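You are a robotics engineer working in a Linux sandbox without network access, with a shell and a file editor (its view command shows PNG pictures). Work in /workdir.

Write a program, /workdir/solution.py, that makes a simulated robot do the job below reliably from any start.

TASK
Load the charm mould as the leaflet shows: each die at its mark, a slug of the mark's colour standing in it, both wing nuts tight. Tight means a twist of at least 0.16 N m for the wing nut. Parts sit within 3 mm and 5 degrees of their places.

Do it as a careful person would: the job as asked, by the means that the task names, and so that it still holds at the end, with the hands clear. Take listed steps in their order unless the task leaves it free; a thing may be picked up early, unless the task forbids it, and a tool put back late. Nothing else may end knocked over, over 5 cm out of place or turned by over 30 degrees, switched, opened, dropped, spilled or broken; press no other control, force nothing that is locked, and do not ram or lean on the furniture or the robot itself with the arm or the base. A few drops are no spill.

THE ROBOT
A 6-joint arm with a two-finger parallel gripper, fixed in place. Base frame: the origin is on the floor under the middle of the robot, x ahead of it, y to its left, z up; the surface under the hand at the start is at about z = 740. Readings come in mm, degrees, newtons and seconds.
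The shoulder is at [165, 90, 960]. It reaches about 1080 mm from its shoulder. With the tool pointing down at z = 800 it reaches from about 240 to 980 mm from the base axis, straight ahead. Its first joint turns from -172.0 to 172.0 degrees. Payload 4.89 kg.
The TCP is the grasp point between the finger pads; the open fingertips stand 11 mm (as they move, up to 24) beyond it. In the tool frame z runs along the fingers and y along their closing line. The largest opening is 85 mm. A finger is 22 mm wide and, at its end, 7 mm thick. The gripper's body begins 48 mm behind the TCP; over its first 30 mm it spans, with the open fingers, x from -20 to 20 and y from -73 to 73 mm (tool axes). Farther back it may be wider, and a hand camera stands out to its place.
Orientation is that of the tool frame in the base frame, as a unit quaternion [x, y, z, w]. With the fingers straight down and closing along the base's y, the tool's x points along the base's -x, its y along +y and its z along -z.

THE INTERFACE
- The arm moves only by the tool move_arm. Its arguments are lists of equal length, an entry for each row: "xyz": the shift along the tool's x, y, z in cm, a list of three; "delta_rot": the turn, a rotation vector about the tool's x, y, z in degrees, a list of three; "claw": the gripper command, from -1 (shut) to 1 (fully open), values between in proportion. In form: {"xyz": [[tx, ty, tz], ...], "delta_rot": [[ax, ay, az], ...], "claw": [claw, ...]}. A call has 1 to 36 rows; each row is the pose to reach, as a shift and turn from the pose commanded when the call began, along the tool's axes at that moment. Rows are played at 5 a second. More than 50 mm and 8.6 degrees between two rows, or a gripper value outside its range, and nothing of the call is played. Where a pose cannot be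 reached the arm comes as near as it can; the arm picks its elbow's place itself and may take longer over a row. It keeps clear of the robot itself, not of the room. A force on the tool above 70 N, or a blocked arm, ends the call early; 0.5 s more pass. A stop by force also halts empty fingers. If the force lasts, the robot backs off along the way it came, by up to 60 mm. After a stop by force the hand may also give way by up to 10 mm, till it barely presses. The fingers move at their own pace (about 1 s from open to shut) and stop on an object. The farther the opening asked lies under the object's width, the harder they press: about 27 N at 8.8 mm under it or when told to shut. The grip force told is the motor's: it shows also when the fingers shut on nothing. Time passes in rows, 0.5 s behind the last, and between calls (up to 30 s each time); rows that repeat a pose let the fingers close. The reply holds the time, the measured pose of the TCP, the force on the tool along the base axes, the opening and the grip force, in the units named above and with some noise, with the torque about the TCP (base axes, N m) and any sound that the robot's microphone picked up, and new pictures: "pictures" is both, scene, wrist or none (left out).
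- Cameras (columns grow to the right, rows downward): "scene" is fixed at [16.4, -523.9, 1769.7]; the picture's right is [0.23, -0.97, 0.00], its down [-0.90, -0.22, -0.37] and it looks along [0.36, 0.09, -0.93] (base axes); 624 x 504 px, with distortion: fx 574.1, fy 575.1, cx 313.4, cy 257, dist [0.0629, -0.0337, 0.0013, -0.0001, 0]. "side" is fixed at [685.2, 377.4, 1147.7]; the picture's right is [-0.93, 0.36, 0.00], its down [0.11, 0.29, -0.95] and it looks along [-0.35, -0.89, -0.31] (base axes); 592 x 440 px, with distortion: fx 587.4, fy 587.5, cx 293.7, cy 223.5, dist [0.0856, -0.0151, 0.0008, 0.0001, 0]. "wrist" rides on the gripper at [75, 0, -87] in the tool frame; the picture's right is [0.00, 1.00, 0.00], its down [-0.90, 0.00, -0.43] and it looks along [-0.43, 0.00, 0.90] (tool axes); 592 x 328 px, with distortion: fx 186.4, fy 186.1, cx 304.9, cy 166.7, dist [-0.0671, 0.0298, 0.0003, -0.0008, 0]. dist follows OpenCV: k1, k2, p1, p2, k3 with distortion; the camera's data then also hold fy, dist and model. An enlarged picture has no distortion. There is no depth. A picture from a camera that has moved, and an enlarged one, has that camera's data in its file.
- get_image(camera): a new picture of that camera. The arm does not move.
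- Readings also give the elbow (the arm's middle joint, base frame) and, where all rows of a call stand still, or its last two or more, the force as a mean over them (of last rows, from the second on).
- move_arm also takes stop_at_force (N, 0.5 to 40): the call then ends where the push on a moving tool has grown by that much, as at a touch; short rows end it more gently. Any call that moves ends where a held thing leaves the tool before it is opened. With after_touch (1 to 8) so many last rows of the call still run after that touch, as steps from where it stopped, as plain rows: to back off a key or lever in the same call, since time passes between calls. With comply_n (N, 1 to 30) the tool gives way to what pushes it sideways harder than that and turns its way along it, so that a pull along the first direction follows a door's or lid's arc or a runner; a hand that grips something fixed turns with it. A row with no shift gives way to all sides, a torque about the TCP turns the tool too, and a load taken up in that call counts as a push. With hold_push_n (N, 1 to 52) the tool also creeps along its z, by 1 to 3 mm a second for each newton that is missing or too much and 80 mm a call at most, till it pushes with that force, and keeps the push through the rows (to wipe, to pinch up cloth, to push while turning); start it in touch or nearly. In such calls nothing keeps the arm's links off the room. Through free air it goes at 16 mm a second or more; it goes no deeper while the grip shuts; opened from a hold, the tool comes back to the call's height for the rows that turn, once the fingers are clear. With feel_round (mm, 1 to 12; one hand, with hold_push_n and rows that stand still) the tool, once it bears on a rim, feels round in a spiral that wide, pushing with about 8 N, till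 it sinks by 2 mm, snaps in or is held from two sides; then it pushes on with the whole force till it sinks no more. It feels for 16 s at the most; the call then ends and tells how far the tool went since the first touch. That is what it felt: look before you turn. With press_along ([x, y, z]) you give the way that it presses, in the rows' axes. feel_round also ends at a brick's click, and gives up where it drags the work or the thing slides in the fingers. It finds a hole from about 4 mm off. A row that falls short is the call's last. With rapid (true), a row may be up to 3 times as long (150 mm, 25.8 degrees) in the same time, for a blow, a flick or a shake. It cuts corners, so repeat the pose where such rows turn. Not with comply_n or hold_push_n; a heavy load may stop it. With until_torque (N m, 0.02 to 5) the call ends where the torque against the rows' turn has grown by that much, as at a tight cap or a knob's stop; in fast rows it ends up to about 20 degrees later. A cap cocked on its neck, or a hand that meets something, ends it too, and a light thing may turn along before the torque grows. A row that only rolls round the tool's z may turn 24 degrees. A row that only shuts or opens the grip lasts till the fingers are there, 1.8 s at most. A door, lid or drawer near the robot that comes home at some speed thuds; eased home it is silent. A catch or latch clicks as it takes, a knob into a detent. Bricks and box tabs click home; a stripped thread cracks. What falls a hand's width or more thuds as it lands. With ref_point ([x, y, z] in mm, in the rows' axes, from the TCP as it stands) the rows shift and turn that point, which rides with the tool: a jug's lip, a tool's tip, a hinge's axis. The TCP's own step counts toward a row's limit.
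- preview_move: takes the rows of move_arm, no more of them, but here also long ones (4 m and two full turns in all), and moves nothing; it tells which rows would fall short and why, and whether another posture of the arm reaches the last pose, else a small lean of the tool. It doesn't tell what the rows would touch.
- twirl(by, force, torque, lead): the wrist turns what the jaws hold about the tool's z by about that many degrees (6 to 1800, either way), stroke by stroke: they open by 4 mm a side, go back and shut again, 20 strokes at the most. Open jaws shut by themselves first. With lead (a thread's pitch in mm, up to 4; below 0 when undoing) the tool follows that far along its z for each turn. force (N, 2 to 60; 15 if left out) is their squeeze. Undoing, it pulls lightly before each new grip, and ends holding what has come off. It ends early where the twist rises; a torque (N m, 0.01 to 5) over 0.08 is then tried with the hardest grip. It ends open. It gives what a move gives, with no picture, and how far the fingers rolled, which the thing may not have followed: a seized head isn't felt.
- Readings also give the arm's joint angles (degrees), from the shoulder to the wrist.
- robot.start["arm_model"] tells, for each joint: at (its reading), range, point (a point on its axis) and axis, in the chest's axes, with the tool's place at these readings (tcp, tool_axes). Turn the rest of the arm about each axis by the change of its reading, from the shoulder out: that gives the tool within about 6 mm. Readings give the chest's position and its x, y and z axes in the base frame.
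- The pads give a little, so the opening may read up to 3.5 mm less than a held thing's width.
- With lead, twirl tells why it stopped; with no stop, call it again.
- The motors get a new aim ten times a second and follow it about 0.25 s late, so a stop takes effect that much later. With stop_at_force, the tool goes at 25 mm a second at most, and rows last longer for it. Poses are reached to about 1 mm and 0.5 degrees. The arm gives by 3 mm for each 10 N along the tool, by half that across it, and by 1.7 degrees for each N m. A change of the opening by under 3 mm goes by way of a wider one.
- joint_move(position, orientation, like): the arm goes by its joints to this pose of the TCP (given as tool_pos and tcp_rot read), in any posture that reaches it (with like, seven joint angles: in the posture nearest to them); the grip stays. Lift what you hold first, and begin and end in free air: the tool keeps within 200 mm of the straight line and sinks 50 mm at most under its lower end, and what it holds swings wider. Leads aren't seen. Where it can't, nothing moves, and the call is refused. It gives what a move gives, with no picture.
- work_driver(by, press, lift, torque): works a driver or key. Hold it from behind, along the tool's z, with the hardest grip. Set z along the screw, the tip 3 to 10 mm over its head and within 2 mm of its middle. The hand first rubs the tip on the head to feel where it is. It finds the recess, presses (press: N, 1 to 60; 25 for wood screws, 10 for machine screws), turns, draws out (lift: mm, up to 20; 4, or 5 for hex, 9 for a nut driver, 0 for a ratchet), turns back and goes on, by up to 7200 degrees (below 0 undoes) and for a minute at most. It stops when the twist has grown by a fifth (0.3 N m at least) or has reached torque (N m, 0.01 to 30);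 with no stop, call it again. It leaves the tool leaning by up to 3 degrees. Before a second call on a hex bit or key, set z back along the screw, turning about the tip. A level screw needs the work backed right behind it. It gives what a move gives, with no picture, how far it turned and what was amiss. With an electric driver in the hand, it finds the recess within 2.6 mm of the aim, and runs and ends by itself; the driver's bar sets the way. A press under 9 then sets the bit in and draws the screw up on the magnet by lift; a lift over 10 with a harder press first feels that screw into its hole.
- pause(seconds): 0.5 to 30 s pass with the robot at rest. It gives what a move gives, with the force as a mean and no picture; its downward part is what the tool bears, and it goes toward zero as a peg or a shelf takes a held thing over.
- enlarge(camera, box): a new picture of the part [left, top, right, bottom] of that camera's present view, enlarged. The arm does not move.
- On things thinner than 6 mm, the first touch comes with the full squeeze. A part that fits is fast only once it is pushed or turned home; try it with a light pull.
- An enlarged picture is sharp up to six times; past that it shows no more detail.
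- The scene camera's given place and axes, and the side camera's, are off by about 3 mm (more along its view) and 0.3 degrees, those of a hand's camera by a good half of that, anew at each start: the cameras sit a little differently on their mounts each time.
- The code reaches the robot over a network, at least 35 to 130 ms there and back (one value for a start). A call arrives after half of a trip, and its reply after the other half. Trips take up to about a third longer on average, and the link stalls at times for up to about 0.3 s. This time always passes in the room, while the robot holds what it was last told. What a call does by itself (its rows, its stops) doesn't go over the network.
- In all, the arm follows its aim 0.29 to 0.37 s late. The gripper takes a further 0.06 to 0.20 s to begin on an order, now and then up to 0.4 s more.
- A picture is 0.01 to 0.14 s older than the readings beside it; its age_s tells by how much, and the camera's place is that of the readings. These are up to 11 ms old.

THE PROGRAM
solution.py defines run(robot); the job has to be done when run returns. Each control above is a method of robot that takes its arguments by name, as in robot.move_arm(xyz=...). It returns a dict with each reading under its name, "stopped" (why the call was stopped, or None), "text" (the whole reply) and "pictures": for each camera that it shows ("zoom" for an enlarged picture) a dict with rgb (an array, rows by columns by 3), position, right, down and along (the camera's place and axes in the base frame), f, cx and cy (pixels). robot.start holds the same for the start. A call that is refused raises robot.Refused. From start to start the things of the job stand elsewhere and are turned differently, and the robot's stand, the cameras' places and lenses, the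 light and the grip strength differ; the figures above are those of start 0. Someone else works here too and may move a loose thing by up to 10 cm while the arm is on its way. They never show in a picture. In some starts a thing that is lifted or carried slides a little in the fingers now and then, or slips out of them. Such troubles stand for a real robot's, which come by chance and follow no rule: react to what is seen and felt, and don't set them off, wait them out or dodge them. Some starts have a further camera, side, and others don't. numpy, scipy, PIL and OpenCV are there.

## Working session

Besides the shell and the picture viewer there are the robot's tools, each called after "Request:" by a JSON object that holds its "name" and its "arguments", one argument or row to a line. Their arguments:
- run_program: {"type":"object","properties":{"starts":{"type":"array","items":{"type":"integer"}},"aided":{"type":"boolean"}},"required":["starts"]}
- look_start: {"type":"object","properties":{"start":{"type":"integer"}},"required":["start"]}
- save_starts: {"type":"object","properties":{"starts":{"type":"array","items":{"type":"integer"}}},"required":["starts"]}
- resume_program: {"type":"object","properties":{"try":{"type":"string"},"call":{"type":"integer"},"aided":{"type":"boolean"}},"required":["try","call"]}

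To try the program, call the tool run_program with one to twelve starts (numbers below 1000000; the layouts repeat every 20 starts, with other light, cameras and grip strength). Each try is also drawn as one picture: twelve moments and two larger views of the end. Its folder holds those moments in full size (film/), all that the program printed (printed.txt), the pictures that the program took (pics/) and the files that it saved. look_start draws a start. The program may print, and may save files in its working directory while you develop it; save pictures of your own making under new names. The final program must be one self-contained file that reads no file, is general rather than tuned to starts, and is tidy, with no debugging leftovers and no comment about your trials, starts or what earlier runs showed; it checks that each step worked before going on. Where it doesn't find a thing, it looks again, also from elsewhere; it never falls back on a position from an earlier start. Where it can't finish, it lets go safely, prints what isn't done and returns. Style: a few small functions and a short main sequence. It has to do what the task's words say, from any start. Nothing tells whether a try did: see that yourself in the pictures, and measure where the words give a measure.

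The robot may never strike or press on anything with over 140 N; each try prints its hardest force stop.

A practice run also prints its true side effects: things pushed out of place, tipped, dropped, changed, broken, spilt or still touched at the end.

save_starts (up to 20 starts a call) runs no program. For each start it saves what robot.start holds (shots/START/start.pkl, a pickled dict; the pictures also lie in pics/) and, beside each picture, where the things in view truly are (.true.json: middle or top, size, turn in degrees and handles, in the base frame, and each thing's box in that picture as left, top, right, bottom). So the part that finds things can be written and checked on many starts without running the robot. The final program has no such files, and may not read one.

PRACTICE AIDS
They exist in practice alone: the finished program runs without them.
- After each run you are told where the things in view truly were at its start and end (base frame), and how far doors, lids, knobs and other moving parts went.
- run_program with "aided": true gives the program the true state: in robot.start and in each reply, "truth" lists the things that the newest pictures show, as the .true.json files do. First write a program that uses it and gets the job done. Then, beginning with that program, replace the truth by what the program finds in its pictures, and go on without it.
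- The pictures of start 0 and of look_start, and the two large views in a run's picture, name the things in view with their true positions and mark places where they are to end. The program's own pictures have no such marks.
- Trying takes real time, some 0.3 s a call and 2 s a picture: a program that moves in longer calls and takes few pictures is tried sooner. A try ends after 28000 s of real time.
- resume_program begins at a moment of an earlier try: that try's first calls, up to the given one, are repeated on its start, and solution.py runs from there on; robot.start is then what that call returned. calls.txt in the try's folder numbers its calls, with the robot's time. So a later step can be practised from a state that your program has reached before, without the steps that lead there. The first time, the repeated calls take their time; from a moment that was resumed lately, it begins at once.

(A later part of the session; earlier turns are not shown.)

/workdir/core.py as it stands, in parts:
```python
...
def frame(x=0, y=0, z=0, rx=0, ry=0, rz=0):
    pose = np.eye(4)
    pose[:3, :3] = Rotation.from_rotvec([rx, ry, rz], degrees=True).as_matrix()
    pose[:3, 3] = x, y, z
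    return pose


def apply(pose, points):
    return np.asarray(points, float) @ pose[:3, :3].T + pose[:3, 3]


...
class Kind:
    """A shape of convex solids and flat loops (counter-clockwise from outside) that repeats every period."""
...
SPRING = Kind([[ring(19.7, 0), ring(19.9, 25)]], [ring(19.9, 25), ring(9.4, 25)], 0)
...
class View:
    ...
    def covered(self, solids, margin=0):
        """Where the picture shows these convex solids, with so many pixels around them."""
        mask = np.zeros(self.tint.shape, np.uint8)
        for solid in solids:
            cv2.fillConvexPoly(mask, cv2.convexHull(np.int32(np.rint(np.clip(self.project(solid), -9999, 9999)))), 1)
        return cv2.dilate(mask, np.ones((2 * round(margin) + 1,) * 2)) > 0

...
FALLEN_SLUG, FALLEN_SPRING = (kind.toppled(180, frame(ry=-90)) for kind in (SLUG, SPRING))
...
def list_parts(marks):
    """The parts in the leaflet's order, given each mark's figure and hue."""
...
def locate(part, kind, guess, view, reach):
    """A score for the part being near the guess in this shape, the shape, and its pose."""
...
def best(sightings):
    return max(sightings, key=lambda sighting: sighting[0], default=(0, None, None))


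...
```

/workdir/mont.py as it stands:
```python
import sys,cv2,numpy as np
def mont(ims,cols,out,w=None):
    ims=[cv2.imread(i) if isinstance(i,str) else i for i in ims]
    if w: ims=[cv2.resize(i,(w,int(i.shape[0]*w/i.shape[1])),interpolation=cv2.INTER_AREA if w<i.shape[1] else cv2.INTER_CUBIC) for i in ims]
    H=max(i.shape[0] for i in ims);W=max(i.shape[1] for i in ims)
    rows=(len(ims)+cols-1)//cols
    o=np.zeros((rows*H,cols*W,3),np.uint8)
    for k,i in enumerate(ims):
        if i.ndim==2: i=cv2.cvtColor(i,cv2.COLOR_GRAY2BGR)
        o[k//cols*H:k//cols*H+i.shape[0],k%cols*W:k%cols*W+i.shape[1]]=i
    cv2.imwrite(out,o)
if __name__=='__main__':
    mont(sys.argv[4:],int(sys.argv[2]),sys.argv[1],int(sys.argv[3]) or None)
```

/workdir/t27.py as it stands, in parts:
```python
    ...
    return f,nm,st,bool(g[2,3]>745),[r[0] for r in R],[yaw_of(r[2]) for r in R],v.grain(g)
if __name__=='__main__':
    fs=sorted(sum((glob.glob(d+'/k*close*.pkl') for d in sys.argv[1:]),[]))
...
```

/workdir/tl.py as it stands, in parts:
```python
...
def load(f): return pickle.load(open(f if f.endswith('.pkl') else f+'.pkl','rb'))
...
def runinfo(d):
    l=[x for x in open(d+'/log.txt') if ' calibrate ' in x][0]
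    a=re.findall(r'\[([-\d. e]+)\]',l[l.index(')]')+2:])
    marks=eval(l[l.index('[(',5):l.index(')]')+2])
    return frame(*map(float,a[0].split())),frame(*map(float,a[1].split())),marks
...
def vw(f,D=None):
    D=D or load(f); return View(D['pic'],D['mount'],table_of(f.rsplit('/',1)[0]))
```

```bash
cd /workdir && cat src/5_handle.py
```

```text
# ---------------------------------------------------------------- taking and placing

class Load:
    """What is in the fingers: its kind, the grip, the tool's pitch on it, and its pose in the tool's frame."""

    def __init__(self, kind, grip, pitch, pose):
        self.kind, self.grip, self.pitch, self.gripped, self.pose, self.tried = kind, grip, pitch, pose, pose, []

    def tool(self, place):
        """The tool's pose that puts the part at that place, with the fingers across the mould where that is free."""
        period = self.kind.period
        yaws = np.arange(0, 360, period or 180) + (0 if period else yaw_of(place) - yaw_of(place @ inv(self.pose)))
        return min((place @ frame(rz=yaw) @ inv(self.pose) for yaw in yaws), key=lambda tool: abs(posture(tool)[1]))


def choose_grip(bench, kind, pose, tried):
    """The grip, pitch and tool pose that keep the hand clearest of other things."""
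    options = []
    for grip in GRIPS[kind]:
        points, weights = hand_points(grip.width + 10)
        tools = [(pose @ grip.tool(yaw, pitch), pitch) for yaw in grip.yaws for pitch in grip.pitches]
        tools = [(tool, pitch) for tool, pitch in tools if abs(posture(tool)[1]) < 165 and posture(tool)[2] < 800]
        if tools:
            hands = np.array([apply(tool, points) for tool, _ in tools])
            for (tool, pitch), touch in zip(tools, bench.clutter(hands, weights, [apply(pose, kind.points)])):
                again = sum(np.linalg.norm(turn_of(inv(tool) @ old)) < 25 and apart(tool, old) < 4 for old in tried)
                strain = (3 + abs(pitch) / 15) * bool(pitch) + abs(posture(tool)[1]) / 200
                options.append((touch + grip.cost + strain + 3 * again, grip, pitch, tool))
    if not options:
        raise Problem('it is out of reach')
    return min(options, key=lambda option: option[0])[1:]


def take(bench, part, kind, pose):
    """Shut the fingers on the part that was seen at this pose, after a last look from just above it."""
    hand = bench.hand
    grip, pitch, tool = choose_grip(bench, kind, pose, part.tried)
    hand.gap = grip.width + 10
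    lookout = frame(z=kind.height + 20 - grip.tips + max(grip.shift, 3)) @ tool @ frame(-grip.shift)
    hand.travel(lookout)
    part.tried.append(tool)
    hand.descend(lookout, 2)
    score, _, now = look_closely(hand, part, [kind], pose)
    twist = wrap(yaw_of(now) - yaw_of(pose), kind.period) if kind.period else 0
    if score < part.least - 0.08 or apart(now, pose) > 7 or abs(twist) > 30:
        raise Problem('it is not where it was seen')
    now = frame(*now[:3, 3], rz=yaw_of(pose) + twist)
    tool = now @ inv(pose) @ tool
    hand.descend(frame(z=kind.height + 4 - grip.tips) @ tool)
    hand.descend(tool)
    hand.grip(0)
    if abs(hand.width - grip.width + 0.7) > 2.5:
        hand.grip(grip.width + 10)
        raise Problem('the fingers did not shut on it')
    held = inv(hand.pose) @ now
    held[1, 3] -= apply(held, [0, 0, kind.height / 2])[1]
    hand.load = Load(kind, grip, pitch, held)
    part.tried.clear()


def measure(hand):
    """See how far the part has slid down in the fingers."""
    kind, pose = hand.load.kind, hand.pose @ hand.load.gripped
    if kind is NUT:  # the fingers hide it
        return
    view, freedom = hand.look_at(kind, pose, 12), [0.25, 0.25, 1, 0, 0, 0.3 * bool(kind.period)]
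    fits = [fit(kind, frame(z=-slide) @ pose, [view], freedom, reaches=(1.2, 0.8, 0.6)) for slide in range(-2, 9, 2)]
    hand.load.pose = inv(hand.pose) @ max(fits, key=lambda f: f[1] + 0.05 * (apart(f[0], pose) < 1.2))[0]


def free_place(bench):
    """The tool's pose that rests the held part on a free piece of table."""
    hand, load = bench.hand, bench.hand.load
    tools = [bench.mould @ downward(x, y, 0, yaw, load.pitch + load.grip.swing)
             for x in range(-200, 201, 25) for y in (-115, -140, -165, -190) for yaw in ALONG]
    lowest = apply(tools[0] @ load.pose, load.kind.points)[:, 2].min()
    tools = [frame(z=TABLE - lowest) @ tool for tool in tools]
    tools = [tool for tool in tools if apart(within_reach(tool), tool) < 1 and abs(posture(tool)[1]) < 150]
    points, weights = hand_points(load.grip.width + 10)
    room = [(x, y, 5) for x in np.linspace(-1, 1, 41) * (load.kind.radius + 45) for y in range(-55, 56, 5)]
    middles = [apply(tool @ load.pose, [0, 0, load.kind.height / 2]) for tool in tools]
    rooms = np.array([apply(frame(x, y, TABLE, rz=yaw_of(bench.mould)), room) for x, y, _ in middles])
    hands = np.array([apply(tool, points) for tool in tools])
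    effort = [(apart(tool, hand.pose) / 2 + abs(posture(tool)[1])) / 200
              + 9 * any(apart(tool, old) < 60 for old in load.tried) for tool in tools]
    load.tried.append(tools[np.argmin(bench.clutter(hands, weights) + bench.clutter(rooms, 0.2) + effort)])
    return load.tried[-1]


def lay_over(bench):
    """Let the bar swing down from its held end, and lower it onto its other face. Gives the tool's last pose."""
    hand, load, length = bench.hand, bench.hand.load, 211
    load.pose = frame(z=2 * apply(load.gripped, [0, 0, 6])[2], ry=180) @ load.gripped
    tool = free_place(bench)
    hand.gap = hand.width - 3.5  # a light grip, so that the bar can pivot in it
    hand.play([np.eye(4)] * 4)
    hand.move(within_reach(at_height(hand.pose, TRAVEL + length)), step=15)
    hand.travel(at_height(tool @ frame(length), TRAVEL + length))
    for angle in range(90, 0, -10):
        arc = frame(length * (1 - np.cos(np.radians(angle))), 0, -length * np.sin(np.radians(angle)) - 4)
        if not hand.move(tool @ arc @ frame(ry=angle / 2), step=15, stop_at_force=20):
            raise Problem('it met something as it was laid over')
    return tool


def set_down(bench):
    """Put the held part on the table, where it can be gripped afresh."""
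    hand, load = bench.hand, bench.hand.load
    if load.grip is BY_ITS_END:
        tool = lay_over(bench)
    else:
        tool = free_place(bench)
        hand.travel(tool)
    hand.descend(frame(z=16) @ tool, 3)
    hand.move(frame(z=-8) @ tool, step=2, stop_at_force=3)
    hand.press(2)
    hand.grip(load.grip.width + 10)


def insert(bench, part):
    """Bring the held part over its seat and let it down. True if it rests there."""
    hand, load = bench.hand, bench.hand.load
    seat, depth = bench.mould @ part.seat, part.entry - part.seat[2, 3]
    hand.travel(load.tool(seat))
    hand.descend(frame(z=depth + 16) @ load.tool(seat), 2)
    measure(hand)
    hand.descend(frame(z=depth + (7 if part.kind is NUT else 4)) @ load.tool(seat), 0.5)
    for left in range(5, -1, -1):
        hand.move(at_height(hand.pose, load.tool(seat)[2, 3] + 1), step=3, stop_at_force=6)
        hand.press(4)
        if part.kind is NUT:
            return start_thread(hand)
        if abs((hand.pose @ load.pose - seat)[2, 3]) > 2.5:
            measure(hand)
        *aside, above = (hand.pose @ load.pose - seat)[:3, 3]
        if above < 2.5 and (part.kind is not SLUG or np.hypot(*aside) < 0.8 or not left):
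            return True
        if above < 2.5:
            hand.move(frame(z=2) @ hand.pose)
            hand.settle(frame(z=2) @ load.tool(seat), 0.5)
        elif np.hypot(*(force := hand.feel())[:2]) > 4:
            hand.move(frame(*0.15 * force[:2], 1) @ hand.pose)
        elif force[2] > 1.5:
            hand.press(8, feel_round=3)
    return False


# ---------------------------------------------------------------- the wing nuts

PITCH, SNUG, TIGHT = 1.25, 0.1, 0.28


def is_threaded(hand):
    """Pull lightly on the nut. True if the stud holds it."""
    height = hand.pose[2, 3]
    for _ in range(8):
        hand.move(frame(z=1.5) @ hand.pose)
        if hand.feel()[2] < -4:
            return True
        if hand.pose[2, 3] > height + 5:
            break
    return False


def start_thread(hand):
    """Turn the nut that rests on its stud. True if the thread has taken it."""
    hand.roll(90, step=8, hold_push_n=3)
    return is_threaded(hand)


def take_wings(bench, nut):
    """Shut the fingers flat on the wings of the nut, with the wrist wound back. True if they hold them."""
    hand = bench.hand
    tool = min((nut @ Grip(ALONG, 4, 11.5).tool(yaw, 0) for yaw in ALONG), key=lambda t: abs(posture(t)[1] + 75))
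    if apart(hand.pose, tool) > 20:
        hand.gap = 50
        hand.travel(tool)
        hand.descend(frame(z=15) @ tool, 2)
    hand.move(tool)
    hand.settle(tool)
    hand.grip(0)
    return 1.5 < hand.width < 6.5


def wring(hand, twist):
    """Turn on in small steps. True once the wrist feels that twist, False if the nut runs free."""
    for step in range(25):
        felt = np.mean([hand.feel()[3] for _ in range(3)])
        if felt > twist or (step > 3 and felt < 0.05):
            return felt > twist
        hand.roll(np.clip((TIGHT - felt) * 40, 1.5, 8))
    return False


def screw(bench, part, twist):
    """Spin the nut down in half turns till it bears, and on to that twist."""
    hand = bench.hand
    for stroke in range(20):
        if not take_wings(bench, bench.mould @ part.seat):
            hand.grip(50)
            part.seat = part.seat @ frame(rz=-60)
            continue
        before = posture(hand.pose)[1]
        bears = ((twist > SNUG and not stroke)
                 or not hand.roll(100 - before, PITCH * (100 - before) / 360, step=8, until_torque=0.1))
        done = bears and wring(hand, twist)
        turned = posture(hand.pose)[1] - before
        part.seat = frame(z=-PITCH * turned / 360) @ part.seat @ frame(rz=-turned)
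        hand.grip(50)
        if done:
            return
    raise Problem(f'the {part.name} does not get tight')


# ---------------------------------------------------------------- the job

def install(bench, part, kind, pose):
    """Take the part from where it was seen to its seat, or else to a place where it can be gripped better."""
    hand = bench.hand
    take(bench, part, kind, pose)
    load = hand.load
    if not load.grip.fits or load.pitch or pose[2, 3] > TABLE + 5:
        set_down(bench)
    elif not any(insert(bench, part) for _ in range(3)):
        raise Problem('it does not go home')
    elif kind is NUT:
        hand.grip(50)
        part.seated, part.seat = True, frame(*part.seat[:3, 3], rz=yaw_of(inv(bench.mould) @ hand.pose))
        screw(bench, part, SNUG)
    else:
        hand.grip(load.grip.width + 8)


def load_mould(bench):
    """Fit the first part that is not in its seat, till all are. Slugs are checked anew till the bar covers them."""
    bar = next(part for part in bench.parts if part.kind is BAR)
    while part := next((part for part in bench.parts if not part.seated), None):
        part.attempts += 1
        if part.attempts > 12:
            raise Problem(f'the {part.name} could not be fitted')
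        sighting = find(bench, part)
        try:
            install(bench, part, *sighting)
        except Problem as problem:
            print(f'{part.name}: {problem}')
            let_go(bench)
            bench.survey()
        visit_mould(bench)
        if part.kind is not NUT:
            part.seated = is_seated(bench, part)
        for slug in bench.parts:
            if slug.kind is SLUG and slug is not part and slug.seated and not bar.seated:
                slug.seated = is_seated(bench, slug)


def let_go(bench):
    """Put down what is still in the fingers."""
    for _ in range(3):
        try:
            if bench.hand.load:
                set_down(bench)
        except Problem as problem:
            print(f'While putting a part down: {problem}')
    if bench.hand.load or not bench.hand.gap:
        bench.hand.grip(bench.hand.width + 10)


def run(robot):
    bench = Bench(Hand(robot))
    try:
        bench.mould = find_mould(bench)
        bench.parts = list_parts(calibrate(bench))
        bench.survey()
        load_mould(bench)
        for nut in bench.parts[-2:]:
            screw(bench, nut, TIGHT)
        print('The mould is loaded.')
    except Problem as problem:
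        print(f'Not done: {problem}. Not fitted:', ', '.join(part.name for part in bench.parts if not part.seated))
    bench.hand.rise(TABLE + 250)
```

```bash
cd /workdir && cat tl.py ed.py hooks.py devsol.py devrun.py exp2.py exp2sol.py; ls runs
```

```text
from core import *
import core,pickle,glob,time
from mont import mont
np.set_printoptions(precision=2,suppress=True,linewidth=200)
def load(f): return pickle.load(open(f if f.endswith('.pkl') else f+'.pkl','rb'))
def draw(view,items,rgb=None,k=1):
    im=np.ascontiguousarray(np.uint8(np.clip(np.exp(view.light)-8,0,255))[...,::-1])
    im=cv2.resize(im,None,fx=k,fy=k,interpolation=cv2.INTER_CUBIC)
    for kind,pose,*s in items:
        p,_=outline(kind,pose,view)
        uv=(view.project(apply(pose,p))+.5)*k-.5
        for u,v in uv:
            if 0<=u<im.shape[1]-1 and 0<=v<im.shape[0]-1: im[int(round(v)),int(round(u))]=(0,255,0)
        if s: cv2.putText(im,s[0] if isinstance(s[0],str) else f'{s[0]:.2f}',tuple(int(x) for x in np.clip(uv.min(0),[0,12],[540*k,320*k])),0,.45,(255,255,255))
    return im
def kind_of(n):
    return DIES[n.split()[0]] if n.endswith(' die') else {'slug':SLUG,'spring':SPRING,'bar':BAR,'nut':NUT}.get(n.split()[-1])
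def tpose(t): return frame(*t['centre'][:2],740,rz=t['yaw'])
import json
def pic(f):
    f=f.replace('.png','').replace('.json',''); c=json.load(open(f+'.json')); c['rgb']=cv2.imread(f+'.png')[...,::-1]; return c
import re
def runinfo(d):
    l=[x for x in open(d+'/log.txt') if ' calibrate ' in x][0]
    a=re.findall(r'\[([-\d. e]+)\]',l[l.index(')]')+2:])
    marks=eval(l[l.index('[(',5):l.index(')]')+2])
    return frame(*map(float,a[0].split())),frame(*map(float,a[1].split())),marks
def mkbench(d,seated=()):
    mould,mount,marks=runinfo(d); b=Bench(None); b.mould=mould; b.parts=list_parts(marks)
    for p in b.parts: p.seated=p.name in seated
    return b,mount
_tb={}
def table_of(d):
    "the table's tint in a run, from its overviews"
    if d not in _tb:
        r=[]
        for f in sorted(glob.glob(f'{d}/pics/*zoom.json'))[:30]:
            p=pic(f)
            if p['f']<340 and p['position'][2]>1100: t=tint_of(np.log(cv2.blur(np.float32(p['rgb']),(3,3))+8))[::4,::4]; r.append(usual_tint(t,np.median(t.real)+1j*np.median(t.imag)))
        _tb[d]=np.median(np.real(r))+1j*np.median(np.imag(r))
    return _tb[d]
def vw(f,D=None):
    D=D or load(f); return View(D['pic'],D['mount'],table_of(f.rsplit('/',1)[0]))
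def sub(f,a,b,n=1):
    s=open(f).read(); assert s.count(a)>=1,(f,a); open(f,'w').write(s.replace(a,b) if n==0 else s.replace(a,b,n))
def between(f,a,b,new):
    s=open(f).read(); i=s.index(a); j=s.index(b,i) if b else len(s); open(f,'w').write(s[:i]+new+s[j:])
G,SI,A,F,H=('src/1_geometry.py','src/2_sight.py','src/3_arm.py','src/4_find.py','src/5_handle.py')
def kname(k):
    for n in('SLUG','SPRING','BAR','NUT','FALLEN_SLUG','FALLEN_SPRING','FLIPPED_DIE','FALLEN_DIE','FLIPPED_BAR'):
        if getattr(core,n) is k: return n
    return 'FALLEN_NUT%d'%FALLEN_NUTS.index(k) if k in FALLEN_NUTS else 'DIE'
hook('find_mould',lambda r,b:f"{rel(r)} score {S['sc'][-1]}")
hook('calibrate',lambda r,b:f"{[(a,round(float(h))) for a,h in r]} {rel(b.mould)} mount {rel(b.hand.mount)}")
_loc=core.locate
def loc2(*a,**k):
    r=_loc(*a,**k); S.setdefault('loc',[]).append(r); return r
core.locate=loc2
def f_close(r,h,p,ks,g,*a):
    L=S['loc'][-len(ks):]; sc,k,P=r
    return f"{p.name} {'None' if sc<p.least else 'weak' if sc<p.least+.12 else 'sure'} {kname(k)} {rel(P)} sc {[round(float(x[0]),2) for x in L]} {terr(k,P)}"+snap('close '+p.name,k,P,guess=g,table=h.table)
hook('look_closely',f_close)
hook('choose_grip',lambda r,b,k,P,t:f"{kname(k)} w{r[0].width} tips {r[0].tips} fits {r[0].fits} roll {posture(r[2])[1]:.0f} stretch {posture(r[2])[2]:.0f} lean {r[1]} at {apply(inv(b.mould),P[:3,3]).round()}")
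def dh(r,held,k):
    c=[0,0,k.height/2]; return np.r_[apply(r,c)-apply(held,c),turn_of(r@inv(held))[1]].round(1)
_m=core.measure
def m2(h):
    held=h.load.pose; _m(h); L=h.load; k=L.kind
    if k is not NUT: log('measure',f"{kname(k)} change {dh(L.pose,held,k)} {max(S['sc'][-6:])} {terr(k,h.pose@L.pose)}"+snap('held '+kname(k),k,h.pose@L.pose,held=held,width=L.grip.width))
core.measure=m2
hook('insert',lambda r,b,p:f"{p.name} {r}")
hook('is_seated',lambda r,b,p:f"{p.name} {r} {S['sc'][-1]} {rel(inv(b.mould@p.seat)@S['fit'][0])} {terr(p.kind,S['fit'][0])}"+snap('seat '+p.name,p.kind,S['fit'][0],mould=b.mould,table=b.hand.table))
hook('screw',lambda r,b,p,t:f"{p.name} {t} {rel(p.seat)}")
hook('wring',lambda r,h,t:f"{t} {'done' if r else 'free'} T{h.reply['wrist_torque']}")
for n in('set_down','start_thread','take'): hook(n,lambda r,*a:r)
hook('find',lambda r,b,p:f"{p.name} {kname(r[0])} {terr(*r)}")
import sys; sys.path.insert(0,"/workdir")
from devrun import run
"dev wrapper: logs calls and estimates against the truth"
import sys,time,pickle,traceback; sys.path.insert(0,'/workdir')
import numpy as np, cv2
import core
from core import *
np.set_printoptions(precision=2,suppress=True,linewidth=250)
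S=dict(n=0,truth=None,pic=0,view=None)
LOG=open('log.txt','w')
def log(*a): print(f"[{S['n']}]",*a,file=LOG,flush=True)
class R:
    def __init__(s,r): s.r=r; s.start=r.start; s.Refused=r.Refused
    def __getattr__(s,k):
        def f(**kw):
            r=getattr(s.r,k)(**kw); S['n']+=1
            if r.get('truth'): S['truth']=r['truth']
            if 'tool_pos' in r:
                ex={a:b for a,b in kw.items() if a not in('xyz','delta_rot','claw')}
                print(f"    [{S['n']}] {k} {len(kw.get('xyz',[]))} {ex} t{r['t']} {r['tool_pos']} j6 {r['joint angles'][-1]} F{r.get('mean force',r['force'])} T{r['wrist_torque']} g{r['finger_gap']} {(r['stopped'] or '')[:110]}",*[r[q] for q in r if 'sound' in q or 'hear' in q],file=LOG,flush=True)
            return r
        return f
def terr(kind,pose):
    T=[t for t in S['truth'] or []]
    if not T: return ''
    c=apply(pose,[0,0,kind.height/2]); t=min(T,key=lambda t:np.linalg.norm(c-t['centre']))
    return f"truth {t['name']} d={c-np.mean(S['hand'].offsets,0)-t['centre']} yaw {wrap(yaw_of(pose)-t['yaw'],kind.period or 1):.1f} tilt {t['tilt']} est {np.degrees(np.arccos(min(1,pose[2,2]))):.1f}"
def hook(name,fmt):
    f=getattr(core,name)
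    def g(*a,**k):
        t0=time.process_time()
        try: r=f(*a,**k)
        except Problem as p: log(name,'PROBLEM',p); raise
        log(name,fmt(r,*a),f'cpu {time.process_time()-t0:.1f}'); return r
    setattr(core,name,g)
_fit=core.fit
def fit2(kind,pose,views,*a,**k):
    r=_fit(kind,pose,views,*a,**k); S['fit']=(r[0],r[1],views[0]); S.setdefault('sc',[]).append(round(float(r[1]),2)); return r
core.fit=fit2
def snap(tag,kind,pose,**extra):
    v=S['view']; im=np.ascontiguousarray(np.uint8(np.clip(np.exp(v.light)-8,0,255))[...,::-1])
    if pose is not None:
        for u,w in v.project(apply(pose,outline(kind,pose,v)[0])):
            if 0<=u<591 and 0<=w<327: im[int(round(w)),int(round(u))]=(0,255,0)
    n=f"k{S['n']:04d}_{tag.replace(' ','_')}"; cv2.putText(im,n,(4,14),0,.5,(255,255,255)); cv2.imwrite(n+'.jpg',im)
    pickle.dump(dict(pic=S['picture'],mount=v.mount,pose=pose,tool=S['hand'].pose,truth=S['truth'],offset=np.mean(S['hand'].offsets,0),**extra),open(n+'.pkl','wb'))
    return ''
_V=core.View.__init__
def V2(s,p,m,t): _V(s,p,m,t); S['view']=s; S['picture']=p
core.View.__init__=V2
_H=core.Hand.__init__
def H2(s,r): _H(s,r); S['hand']=s
core.Hand.__init__=H2
def rel(P): return np.r_[P[:3,3],turn_of(P)]
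exec(open('/workdir/hooks.py').read())
def run(robot,main=None):
    t0=time.time()
    try: (main or core.run)(R(robot))
    except Exception: traceback.print_exc(file=sys.stdout)
    log('end real',round(time.time()-t0),'cpu',round(time.process_time()))
"dev experiment: drop parts where a slip might put them, then let the program recover"
import sys; sys.path.insert(0,"/workdir")
import devrun, core
from devrun import *
done=set(); rng=None
_install=core.install
def tell(bench,part):
    nm=part.name if 'die' in part.name else {core.SLUG:'slug',core.SPRING:'spring',core.NUT:'nut',core.BAR:'bar'}[part.kind]
    return [(apply(inv(bench.mould),t['centre']).round().tolist(),t['tilt'],round(float(wrap(t['yaw']-yaw_of(bench.mould))))) for t in S['truth'] if nm in t['name'] and (t['tilt']>5 or t['centre'][2]>756 or nm=='bar' or 'die' in nm)]
def install(bench,part,kind,pose):
    hand=bench.hand; n=bench.parts.index(part)
    if n in done or n not in PLAN: return _install(bench,part,kind,pose)
    core.take(bench,part,kind,pose); done.add(n); how=PLAN[n]; L=hand.load
    tool=at_height(L.tool(bench.mould@part.seat),TRAVEL)
    if how=='near':
        way=(pose-tool)[:2,3]; way/=np.linalg.norm(way); tool=frame(*way*rng.uniform(8,55))@tool
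    if how=='table':
        tool=core.within_reach(bench.mould@downward(rng.uniform(-200,250),rng.uniform(-190,-110),185,rng.choice([0,180]),rng.choice([-1,1])*rng.uniform(10,45)))
    hand.travel(tool); w=L.grip.width
    hand.grip(w+10); hand.travel(tool@frame(z=-80)); S['view']=hand.look(); log('EXP dropped',part.name,how,tell(bench,part)); snap('drop '+part.name,part.kind,None,mould=bench.mould,table=hand.table)
    raise Problem('dropped')
core.install=install
_screw=core.screw
core.screw=lambda b,p,t:None
def main(robot):
    global rng,PLAN
    bench=core.Bench(core.Hand(robot)); rng=np.random.default_rng(int(robot.start['pictures']['wrist']['rgb'].sum()))
    PLAN={n:rng.choice(['seat','near','near','table']) for n in range(11) if rng.random()<0.8}
    bench.mould=core.find_mould(bench); bench.parts=core.list_parts(core.calibrate(bench)); bench.survey()
    gave=0
    while gave<3:
        try: core.load_mould(bench); break
        except Problem as p:
            gave+=1
            part=next(p for p in bench.parts if not p.seated); print('GIVE UP',p); core.visit_mould(bench); log('GIVE UP',p,tell(bench,part)); snap('giveup '+part.name,part.kind,None,mould=bench.mould,table=bench.hand.table); part.seated=True
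            if part.kind in core.DIES.values(): bench.parts[bench.parts.index(part)+3].seated=True; 
            if part.kind is core.SLUG or part.kind in core.DIES.values(): core.is_seated=lambda b,p,f=core.is_seated,q=bench.parts[bench.parts.index(part)%3+3]:p is q or f(b,p)
            if part.kind is core.BAR: break
def run(robot): devrun.run(robot,main)
import sys; sys.path.insert(0,"/workdir")
from exp2 import run
002_start0
003_start0
004_start4
005_start4
006_start4
007_start4
008_start4
009_start4
010_start4
011_start21
011_start22
011_start25
011_start26
011_start27
011_start29
011_start32
011_start34
011_start36
011_start37
012_start25
012_start4
013_start25
013_start4
014_start25
014_start4
015_start40
015_start41
015_start48
015_start56
015_start57
015_start59
016_start48
016_start57
017_start60
017_start61
017_start65
017_start68
017_start72
017_start74
017_start76
017_start79
018_start82
018_start83
018_start86
018_start87
019_start100
019_start101
019_start102
019_start103
019_start106
019_start109
019_start74
019_start79
020_start200
020_start205
020_start211
020_start216
021_start211
022_start3
022_start9
023_start14
023_start3
023_start31
023_start9
024_start14
024_start3
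024_start31
025_start302
025_start303
025_start306
025_start309
025_start312
025_start313
```

```bash
cd /workdir && cat t32.py t28.py ev.py; for d in runs/025*; do echo $d; cat $d/printed.txt | head -40; done
```

```text
from tl import *
ps=list_parts([('flower',75),('star',-85),('heart',8)]); p=ps[7]; V=[]
for f in sorted(glob.glob('runs/025*/k*close*spring.pkl')+glob.glob('runs/018*/k*close*spring.pkl')):
    D=load(f); g=D['pose']; T=[t for t in D['truth'] if 'spring' in t['name'] and np.linalg.norm(t['centre'][:2]-g[:2,3])<8 and t['tilt']==90 and t['centre'][2]<752]
    if T and g[2,3]<745: V.append((f,vw(f,D),g,T[0]))
pickle.dump(V,open('t32.pk','wb')); ims=[]
for f,v,g,t in V:
    s,k,P=locate(p,FALLEN_SPRING,frame(*g[:3,3]),v,12); c=contrast(v,p.colour,k,P)
    im=draw(v,[(k,P,f'{s:.2f} c{c:.2f}')]); u,w=np.int32(v.project(apply(P,[0,0,10]))); h=int(26/v.grain(P))
    im=cv2.copyMakeBorder(im,300,300,300,300,0)[w+300-h:w+300+h,u+300-h:u+300+h]; ims.append(cv2.resize(im,(220,220)))
print(len(ims)); ims=(ims+[ims[0]*0]*28)[:28]
cv2.imwrite('v/a.png',np.vstack([np.hstack(ims[i:i+7]) for i in range(0,28,7)]))
from tl import *
import sys,collections
ps=list_parts([('flower',75),('star',-85),('heart',8)]); G=collections.defaultdict(list)
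for f in sorted(glob.glob('runs/024*/k*close*bar.pkl')+glob.glob('runs/019*/k*close*bar.pkl')+glob.glob('runs/018*/k*close*die.pkl')[::3]+glob.glob('runs/019_start74/k*close*die.pkl')):
    D=load(f); v=vw(f,D); g=D['guess'] if 'guess' in D else D['pose']; nm='bar' if 'bar' in f else ' die'; p=[p for p in ps if p.name.replace(' ','_') in f][0]
    T=[t for t in D['truth'] if nm in t['name'] and np.linalg.norm(t['centre'][:2]-g[:2,3])<15]
    if g[2,3]>745: continue
    st='false' if not T else {0:'up',180:'flip'}.get(T[0]['tilt'],'?')
    r=[]
    for k in p.kinds[:2]:
        s,_,pose=locate(p,k,frame(*g[:3,3]),v,12)
        r+=[s]+([np.mean(find_edges(BLANKS[k],pose,v,5)[3])] if k in BLANKS else [])
    G[nm,st].append(r+[r[0]-r[2 if nm=='bar' else 1]])
for k in G: print(k,len(G[k]),*np.percentile(G[k],[0,10,50,90,100],axis=0).T)
"events of a run between two call numbers"
import sys,re
d=sys.argv[1]; a,b=(int(x) for x in (sys.argv[2:4] or (0,99999))); L=open(d+'/log.txt').read().splitlines(); last=good='sc []'
def sq(l):
    l=re.sub(r' +',' ',re.sub(r'cpu [\d.]+$','',l)).replace('move_arm','mv').replace('[ ','[').replace(' ]',']')
    l=re.sub(r'(\d)\.\d\d',lambda m:m[0],l); l=re.sub(r' est \S+','',l); return l.strip()
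for i,l in enumerate(L):
    n=int(re.match(r' *\[(\d+)\]',l)[1])
    if not a<=n<=b: continue
    if l.startswith(' '):
        if 'left the tool' in l or 'above 70' in l or 'blocked' in l or 'exceed' in l: print('  !',sq(l)[:150])
        continue
    if 'look_closely' in l:
        last=l
        if 'None' not in l: good=l
        continue
    s=sq(l)
    if ' find ' in l: print(s[:150],re.search(r'sc \[.*?\]',good)[0])
    elif 'PROBLEM it is not where' in l: print('  MOVED',re.sub(r'.*?(None|weak|sure)',r'\1',sq(last))[:170])
    elif 'choose_grip' in l: print('  ',re.sub(r'.*choose_grip \S+','',s))
    elif 'PROBLEM' in l or 'EXP' in l or 'GIVE' in l or 'set_down' in l or ('is_seated' in l and 'True' in l and 'slug' not in l): print('  ',s[:130] if 'is_seated' not in l else ' '.join(s.split()[:5]))
runs/025_start302
flower die: dropped
GIVE UP the flower die was not found
star die: dropped
heart die: dropped
GIVE UP the heart die was not found
slug for the star: dropped
press bar: dropped
left spring: dropped
left spring: it slipped out of the fingers
GIVE UP the right spring was not found
runs/025_start303
flower die: dropped
flower die: it is not where it was seen
heart die: dropped
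slug for the flower: dropped
slug for the star: dropped
slug for the heart: dropped
press bar: dropped
left spring: dropped
GIVE UP the right spring was not found
right wing nut: dropped
runs/025_start306
flower die: dropped
star die: dropped
heart die: dropped
GIVE UP the heart die was not found
slug for the flower: dropped
slug for the star: dropped
GIVE UP the slug for the star was not found
press bar: it slipped out of the fingers
GIVE UP the slug for the flower was not found
runs/025_start309
star die: dropped
heart die: it slipped out of the fingers
heart die: it slipped out of the fingers
slug for the flower: dropped
slug for the star: it is not where it was seen
slug for the star: dropped
left spring: dropped
GIVE UP the right spring was not found
left wing nut: dropped
GIVE UP the right wing nut was not found
runs/025_start312
flower die: it slipped out of the fingers
star die: dropped
star die: it slipped out of the fingers
heart die: it slipped out of the fingers
heart die: it slipped out of the fingers
heart die: it is not where it was seen
slug for the flower: dropped
slug for the star: it slipped out of the fingers
slug for the heart: dropped
press bar: it slipped out of the fingers
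left spring: dropped
right spring: dropped
left wing nut: dropped
GIVE UP the right wing nut was not found
runs/025_start313
flower die: it is not where it was seen
slug for the star: dropped
slug for the heart: dropped
press bar: dropped
press bar: it slipped out of the fingers
press bar: it slipped out of the fingers
left spring: dropped
left spring: it does not go home
right spring: dropped
GIVE UP the right spring was not found
left wing nut: dropped
right wing nut: dropped
GIVE UP the right wing nut was not found
```

```bash
cd /workdir && cat > t34.py <<'EOF'
from tl import *
import collections,sys
ps=list_parts([('flower',75),('star',-85),('heart',8)]); p=ps[7]
V=pickle.load(open('t32.pk','rb'))
def con(view, colour, kind, pose, mm):
    grain=view.grain(pose)
    inside, near, far = (view.covered([apply(pose, solid) for solid in kind.solids], m / grain) for m in (0, 1.5, 5))
    c=view.coloured(colour)
    if mm: c=cv2.morphologyEx(c,cv2.MORPH_CLOSE,np.ones((2*round(mm/grain)+1,)*2))
    coloured, glare, around = c > 0, view.light.max(axis=2) > np.log(255), far & ~near
    return np.sum((coloured | glare) & inside) / (inside.sum() + 1) - np.sum(coloured & around) / (around.sum() + 1)
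for f,v,g,t in V:
    s,k,P=locate(p,FALLEN_SPRING,frame(*g[:3,3]),v,12); s2=locate(p,SPRING,frame(*g[:3,3]),v,12)[0]
    print(f[5:30],f'{v.grain(P):.2f} {s:.2f} up {s2:.2f}',np.array([con(v,p.colour,k,P,m) for m in (0,1,1.5,2.5)]), np.array([con(v,(122,20,lo,3),k,P,1.5) for lo in (0.3,0.4)]),apply(P,[0,0,10])-t['centre'])
EOF
python3 t34.py; python3 t32.py
```

```text
018_start83/k0957_close_l 0.35 0.77 up 0.41 [0.48 0.76 0.79 0.79] [0.89 0.85] [0.82 1.6  1.  ]
018_start83/k0997_close_r 0.35 0.80 up 0.43 [0.47 0.73 0.79 0.79] [0.89 0.85] [0.77 1.65 1.  ]
018_start83/k1003_close_r 0.17 0.83 up 0.44 [0.45 0.55 0.87 0.88] [0.94 0.92] [0.83 0.26 1.  ]
018_start86/k0704_close_r 0.36 0.72 up 0.48 [0.44 0.6  0.79 0.81] [0.89 0.86] [-1.1   0.77  1.  ]
018_start86/k0708_close_r 0.47 0.74 up 0.60 [0.67 0.69 0.71 0.75] [0.92 0.9 ] [-1.16 -0.29  1.  ]
018_start86/k0715_close_r 0.17 0.92 up 0.51 [0.53 0.64 0.89 0.9 ] [0.95 0.93] [-0.43  0.28  1.  ]
018_start87/k0706_close_r 0.38 0.85 up 0.40 [0.45 0.67 0.69 0.78] [0.87 0.84] [-0.82 -0.69  1.  ]
018_start87/k0709_close_r 0.17 0.90 up 0.50 [0.55 0.68 0.9  0.9 ] [0.96 0.93] [-0.63  0.07  1.  ]
018_start87/k0725_close_r 0.38 0.80 up 0.48 [0.4  0.56 0.69 0.82] [0.89 0.85] [0.11 0.23 1.  ]
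018_start87/k0731_close_r 0.45 0.88 up 0.65 [0.88 0.9  0.9  0.91] [0.96 0.94] [-0.41 -0.23  1.  ]
018_start87/k0737_close_r 0.17 0.91 up 0.49 [0.47 0.57 0.88 0.89] [0.94 0.92] [ 0.18 -0.19  1.  ]
025_start302/k0470_close_ 0.38 0.81 up 0.41 [0.56 0.78 0.79 0.79] [0.91 0.86] [0.24 0.1  1.  ]
025_start302/k0505_close_ 0.46 0.78 up 0.42 [0.67 0.7  0.75 0.78] [0.91 0.87] [ 0.27 -1.48  1.  ]
025_start302/k0508_close_ 0.37 0.83 up 0.41 [0.55 0.78 0.8  0.8 ] [0.92 0.87] [0.47 0.05 1.  ]
025_start302/k0519_close_ 0.17 0.91 up 0.54 [0.54 0.67 0.89 0.89] [0.95 0.93] [ 0.05 -0.06  1.  ]
025_start302/k0542_close_ 0.47 0.75 up 0.32 [0.63 0.67 0.71 0.76] [0.91 0.87] [ 0.52 -2.11  1.  ]
025_start302/k0545_close_ 0.37 0.80 up 0.47 [0.52 0.78 0.8  0.8 ] [0.92 0.88] [ 1.06 -0.75  1.  ]
025_start302/k0556_close_ 0.17 0.95 up 0.68 [0.7  0.9  0.91 0.91] [0.96 0.94] [ 0.68 -0.24  1.  ]
025_start302/k0584_close_ 0.35 0.76 up 0.49 [0.46 0.58 0.78 0.85] [0.92 0.89] [ 0.55 -0.45  1.  ]
025_start302/k0589_close_ 0.49 0.71 up 0.60 [0.68 0.69 0.71 0.76] [0.91 0.88] [ 1.32 -1.47  1.  ]
025_start302/k0592_close_ 0.40 0.77 up 0.40 [0.51 0.68 0.73 0.75] [0.88 0.81] [ 1.45 -0.81  1.  ]
025_start302/k0597_close_ 0.37 0.79 up 0.37 [0.54 0.72 0.76 0.77] [0.9  0.83] [ 0.86 -0.87  1.  ]
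025_start302/k0602_close_ 0.18 0.86 up 0.50 [0.5  0.62 0.88 0.89] [0.95 0.93] [ 0.53 -0.2   1.  ]
025_start303/k0638_close_ 0.47 0.74 up 0.58 [0.87 0.88 0.88 0.88] [0.94 0.92] [-1.97 -0.29  1.  ]
025_start303/k0711_close_ 0.49 0.66 up 0.32 [0.51 0.59 0.7  0.77] [0.89 0.82] [ 0.13 -1.85  1.  ]
025_start303/k0714_close_ 0.45 0.71 up 0.49 [0.81 0.82 0.84 0.84] [0.92 0.89] [-1.02  0.09  1.  ]
025_start309/k0658_close_ 0.35 0.72 up 0.45 [0.42 0.53 0.74 0.8 ] [0.88 0.84] [-0.54  0.71  1.  ]
025_start309/k0662_close_ 0.41 0.72 up 0.55 [0.62 0.62 0.62 0.63] [0.79 0.7 ] [-1.69  0.83  1.  ]
025_start309/k0695_close_ 0.52 0.57 up 0.35 [0.61 0.62 0.65 0.68] [0.84 0.76] [-2.74 -1.21  1.  ]
025_start309/k0698_close_ 0.36 0.73 up 0.41 [0.43 0.52 0.75 0.82] [0.9  0.86] [-0.72  0.79  1.  ]
025_start309/k0706_close_ 0.46 0.62 up 0.32 [0.44 0.49 0.6  0.74] [0.83 0.77] [-2.03 -1.66  1.  ]
025_start309/k0711_close_ 0.36 0.67 up 0.43 [0.46 0.74 0.75 0.75] [0.86 0.82] [-1.64 -0.52  1.  ]
025_start309/k0714_close_ 0.38 0.76 up 0.40 [0.6  0.69 0.73 0.75] [0.85 0.8 ] [-1.86 -0.08  1.  ]
025_start309/k0723_close_ 0.38 0.73 up 0.46 [0.46 0.7  0.78 0.79] [0.89 0.86] [-0.66  1.16  1.  ]
025_start309/k0726_close_ 0.44 0.77 up 0.39 [0.68 0.69 0.71 0.74] [0.89 0.8 ] [-1.37  0.95  1.  ]
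025_start313/k0797_close_ 0.48 0.69 up 0.48 [0.81 0.83 0.83 0.83] [0.92 0.89] [-0.31 -1.13  1.  ]
025_start313/k0807_close_ 0.38 0.61 up 0.36 [0.43 0.5  0.73 0.81] [0.88 0.84] [ 0.18 -1.21  1.  ]
025_start313/k0816_close_ 0.40 0.64 up 0.41 [0.4  0.45 0.71 0.74] [0.86 0.81] [ 0.57 -1.35  1.  ]
38
```

View /workdir/v/a.png

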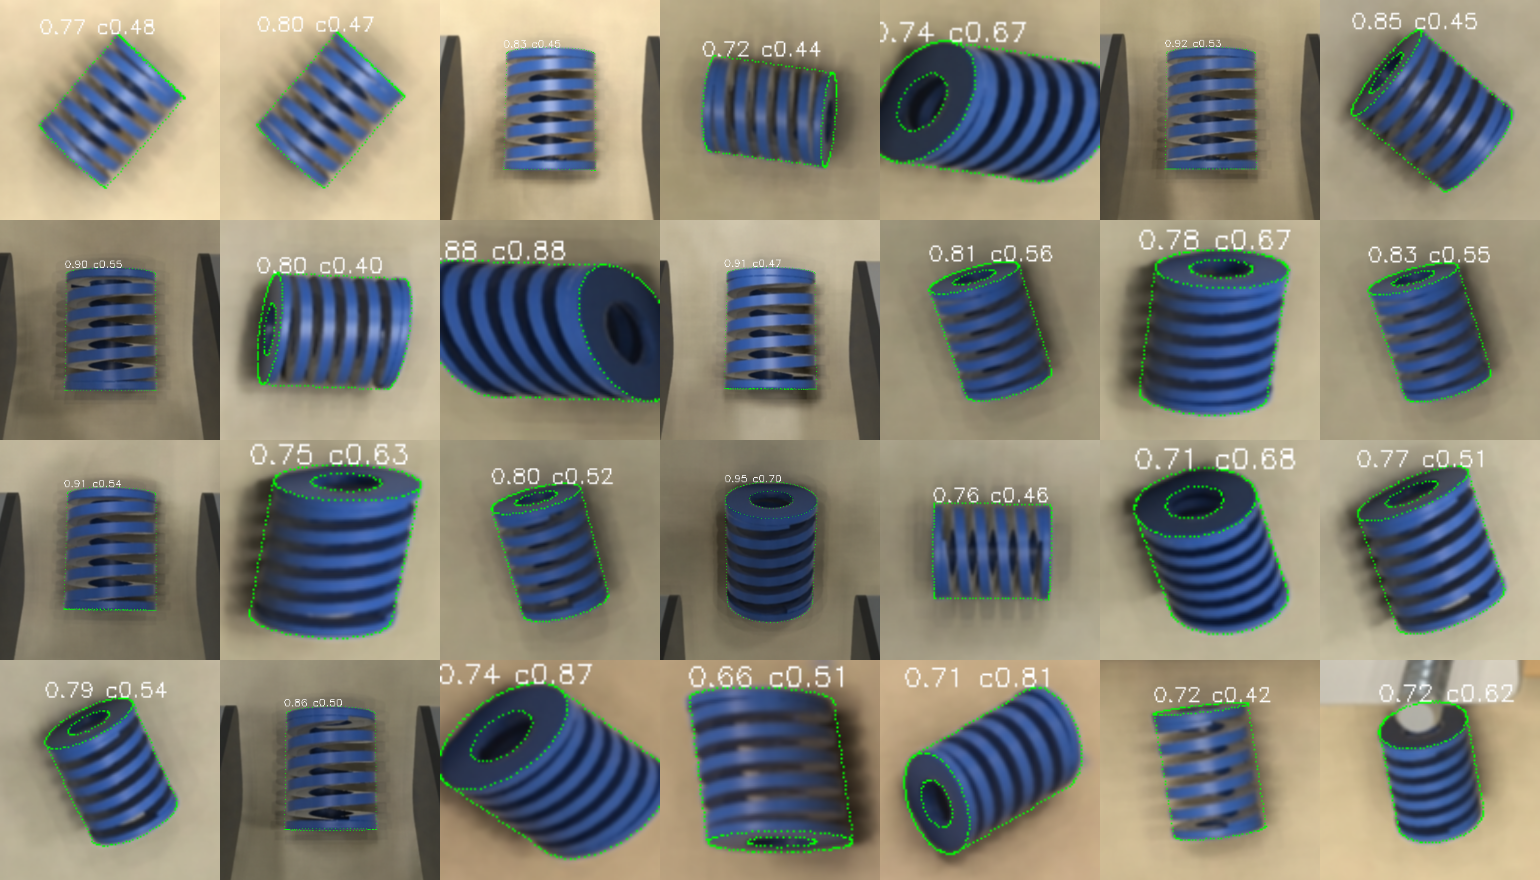

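```bash
cd /workdir && cat > t35.py <<'EOF'
"score statistics, true and false, for all parts' close looks"
from tl import *
import collections,sys,multiprocessing as mp
def old(view, colour, kind, pose):
    inside, near, far = (view.covered([apply(pose, solid) for solid in kind.solids], mm / view.grain(pose)) for mm in (0, 1.5, 5))
    coloured, glare, around = view.coloured(colour) > 0, view.light.max(axis=2) > np.log(255), far & ~near
    return np.sum((coloured | glare) & inside) / (inside.sum() + 1) - np.sum(coloured & around) / (around.sum() + 1)
def new(view, colour, kind, pose):
    grain=view.grain(pose)
    inside, near, far = (view.covered([apply(pose, solid) for solid in kind.solids], m / grain) for m in (0, 1.5, 5))
    c=cv2.morphologyEx(view.coloured(colour),cv2.MORPH_CLOSE,np.ones((2*round(1.5/grain)+1,)*2))
    coloured, glare, around = c > 0, view.light.max(axis=2) > np.log(255), far & ~near
    return np.sum((coloured | glare) & inside) / (inside.sum() + 1) - np.sum(coloured & around) / (around.sum() + 1)
LOW=Kind([[s-[0,0,1]] for s in FALLEN_SPRING.solids],[l-[0,0,1] for l in FALLEN_SPRING.loops],180)
def one(f):
    D=load(f); d=f.rsplit('/',1)[0]
    if D['pose'] is None or not D['truth']: return
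    marks=runinfo(d)[2]; ps=list_parts(marks); p=[p for p in ps if p.name.replace(' ','_') in f][0]
    v=vw(f,D); g=D['guess'] if 'guess' in D else D['pose']; g=frame(*g[:3,3]); nm=p.name.split()[-1] if 'slug' not in p.name else 'slug'
    if nm not in('spring','nut'): return
    T=[t for t in D['truth'] if nm in t['name'] and np.linalg.norm(t['centre'][:2]-D['pose'][:2,3])<9 and abs(t['centre'][2]-10-g[2,3])<5]
    core.contrast=old; a=best(locate(p,k,g,v,12) for k in p.kinds)
    core.contrast=new
    if nm=='spring': p.colour=(122,20,.4,3); p.kinds=[SPRING,LOW]
    b=best(locate(p,k,g,v,12) for k in p.kinds)
    return nm,('false' if not T else 'up' if T[0]['tilt']<5 else 'lying' if T[0]['tilt']>60 else 'tilt'),a[0],b[0],f
if __name__=='__main__':
    fs=sorted(sum((glob.glob(f'runs/{r}*/k*close*{n}.pkl') for r in ('025','018','019') for n in ('spring','nut')),[]))
    with mp.Pool() as P: R=[r for r in P.map(one,fs,8) if r]
    G=collections.defaultdict(list)
    for r in R: G[r[:2]].append(r[2:4])
    for k in sorted(G): print(k,len(G[k]),*np.percentile(G[k],[0,10,50,90,100],axis=0).T)
    for r in R:
        if (r[1]=='false' and r[3]>0.66) or (r[1]!='false' and r[3]<0.7): print(r[0],r[1],round(r[2],2),round(r[3],2),r[4])
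EOF
nproc; export OMP_NUM_THREADS=1 OPENBLAS_NUM_THREADS=1; time python3 t35.py
```

```text
2
Still running in the background as job /tmp/bash_jobs.1000/c2ca2f13c6a4 (pid 6658).
```

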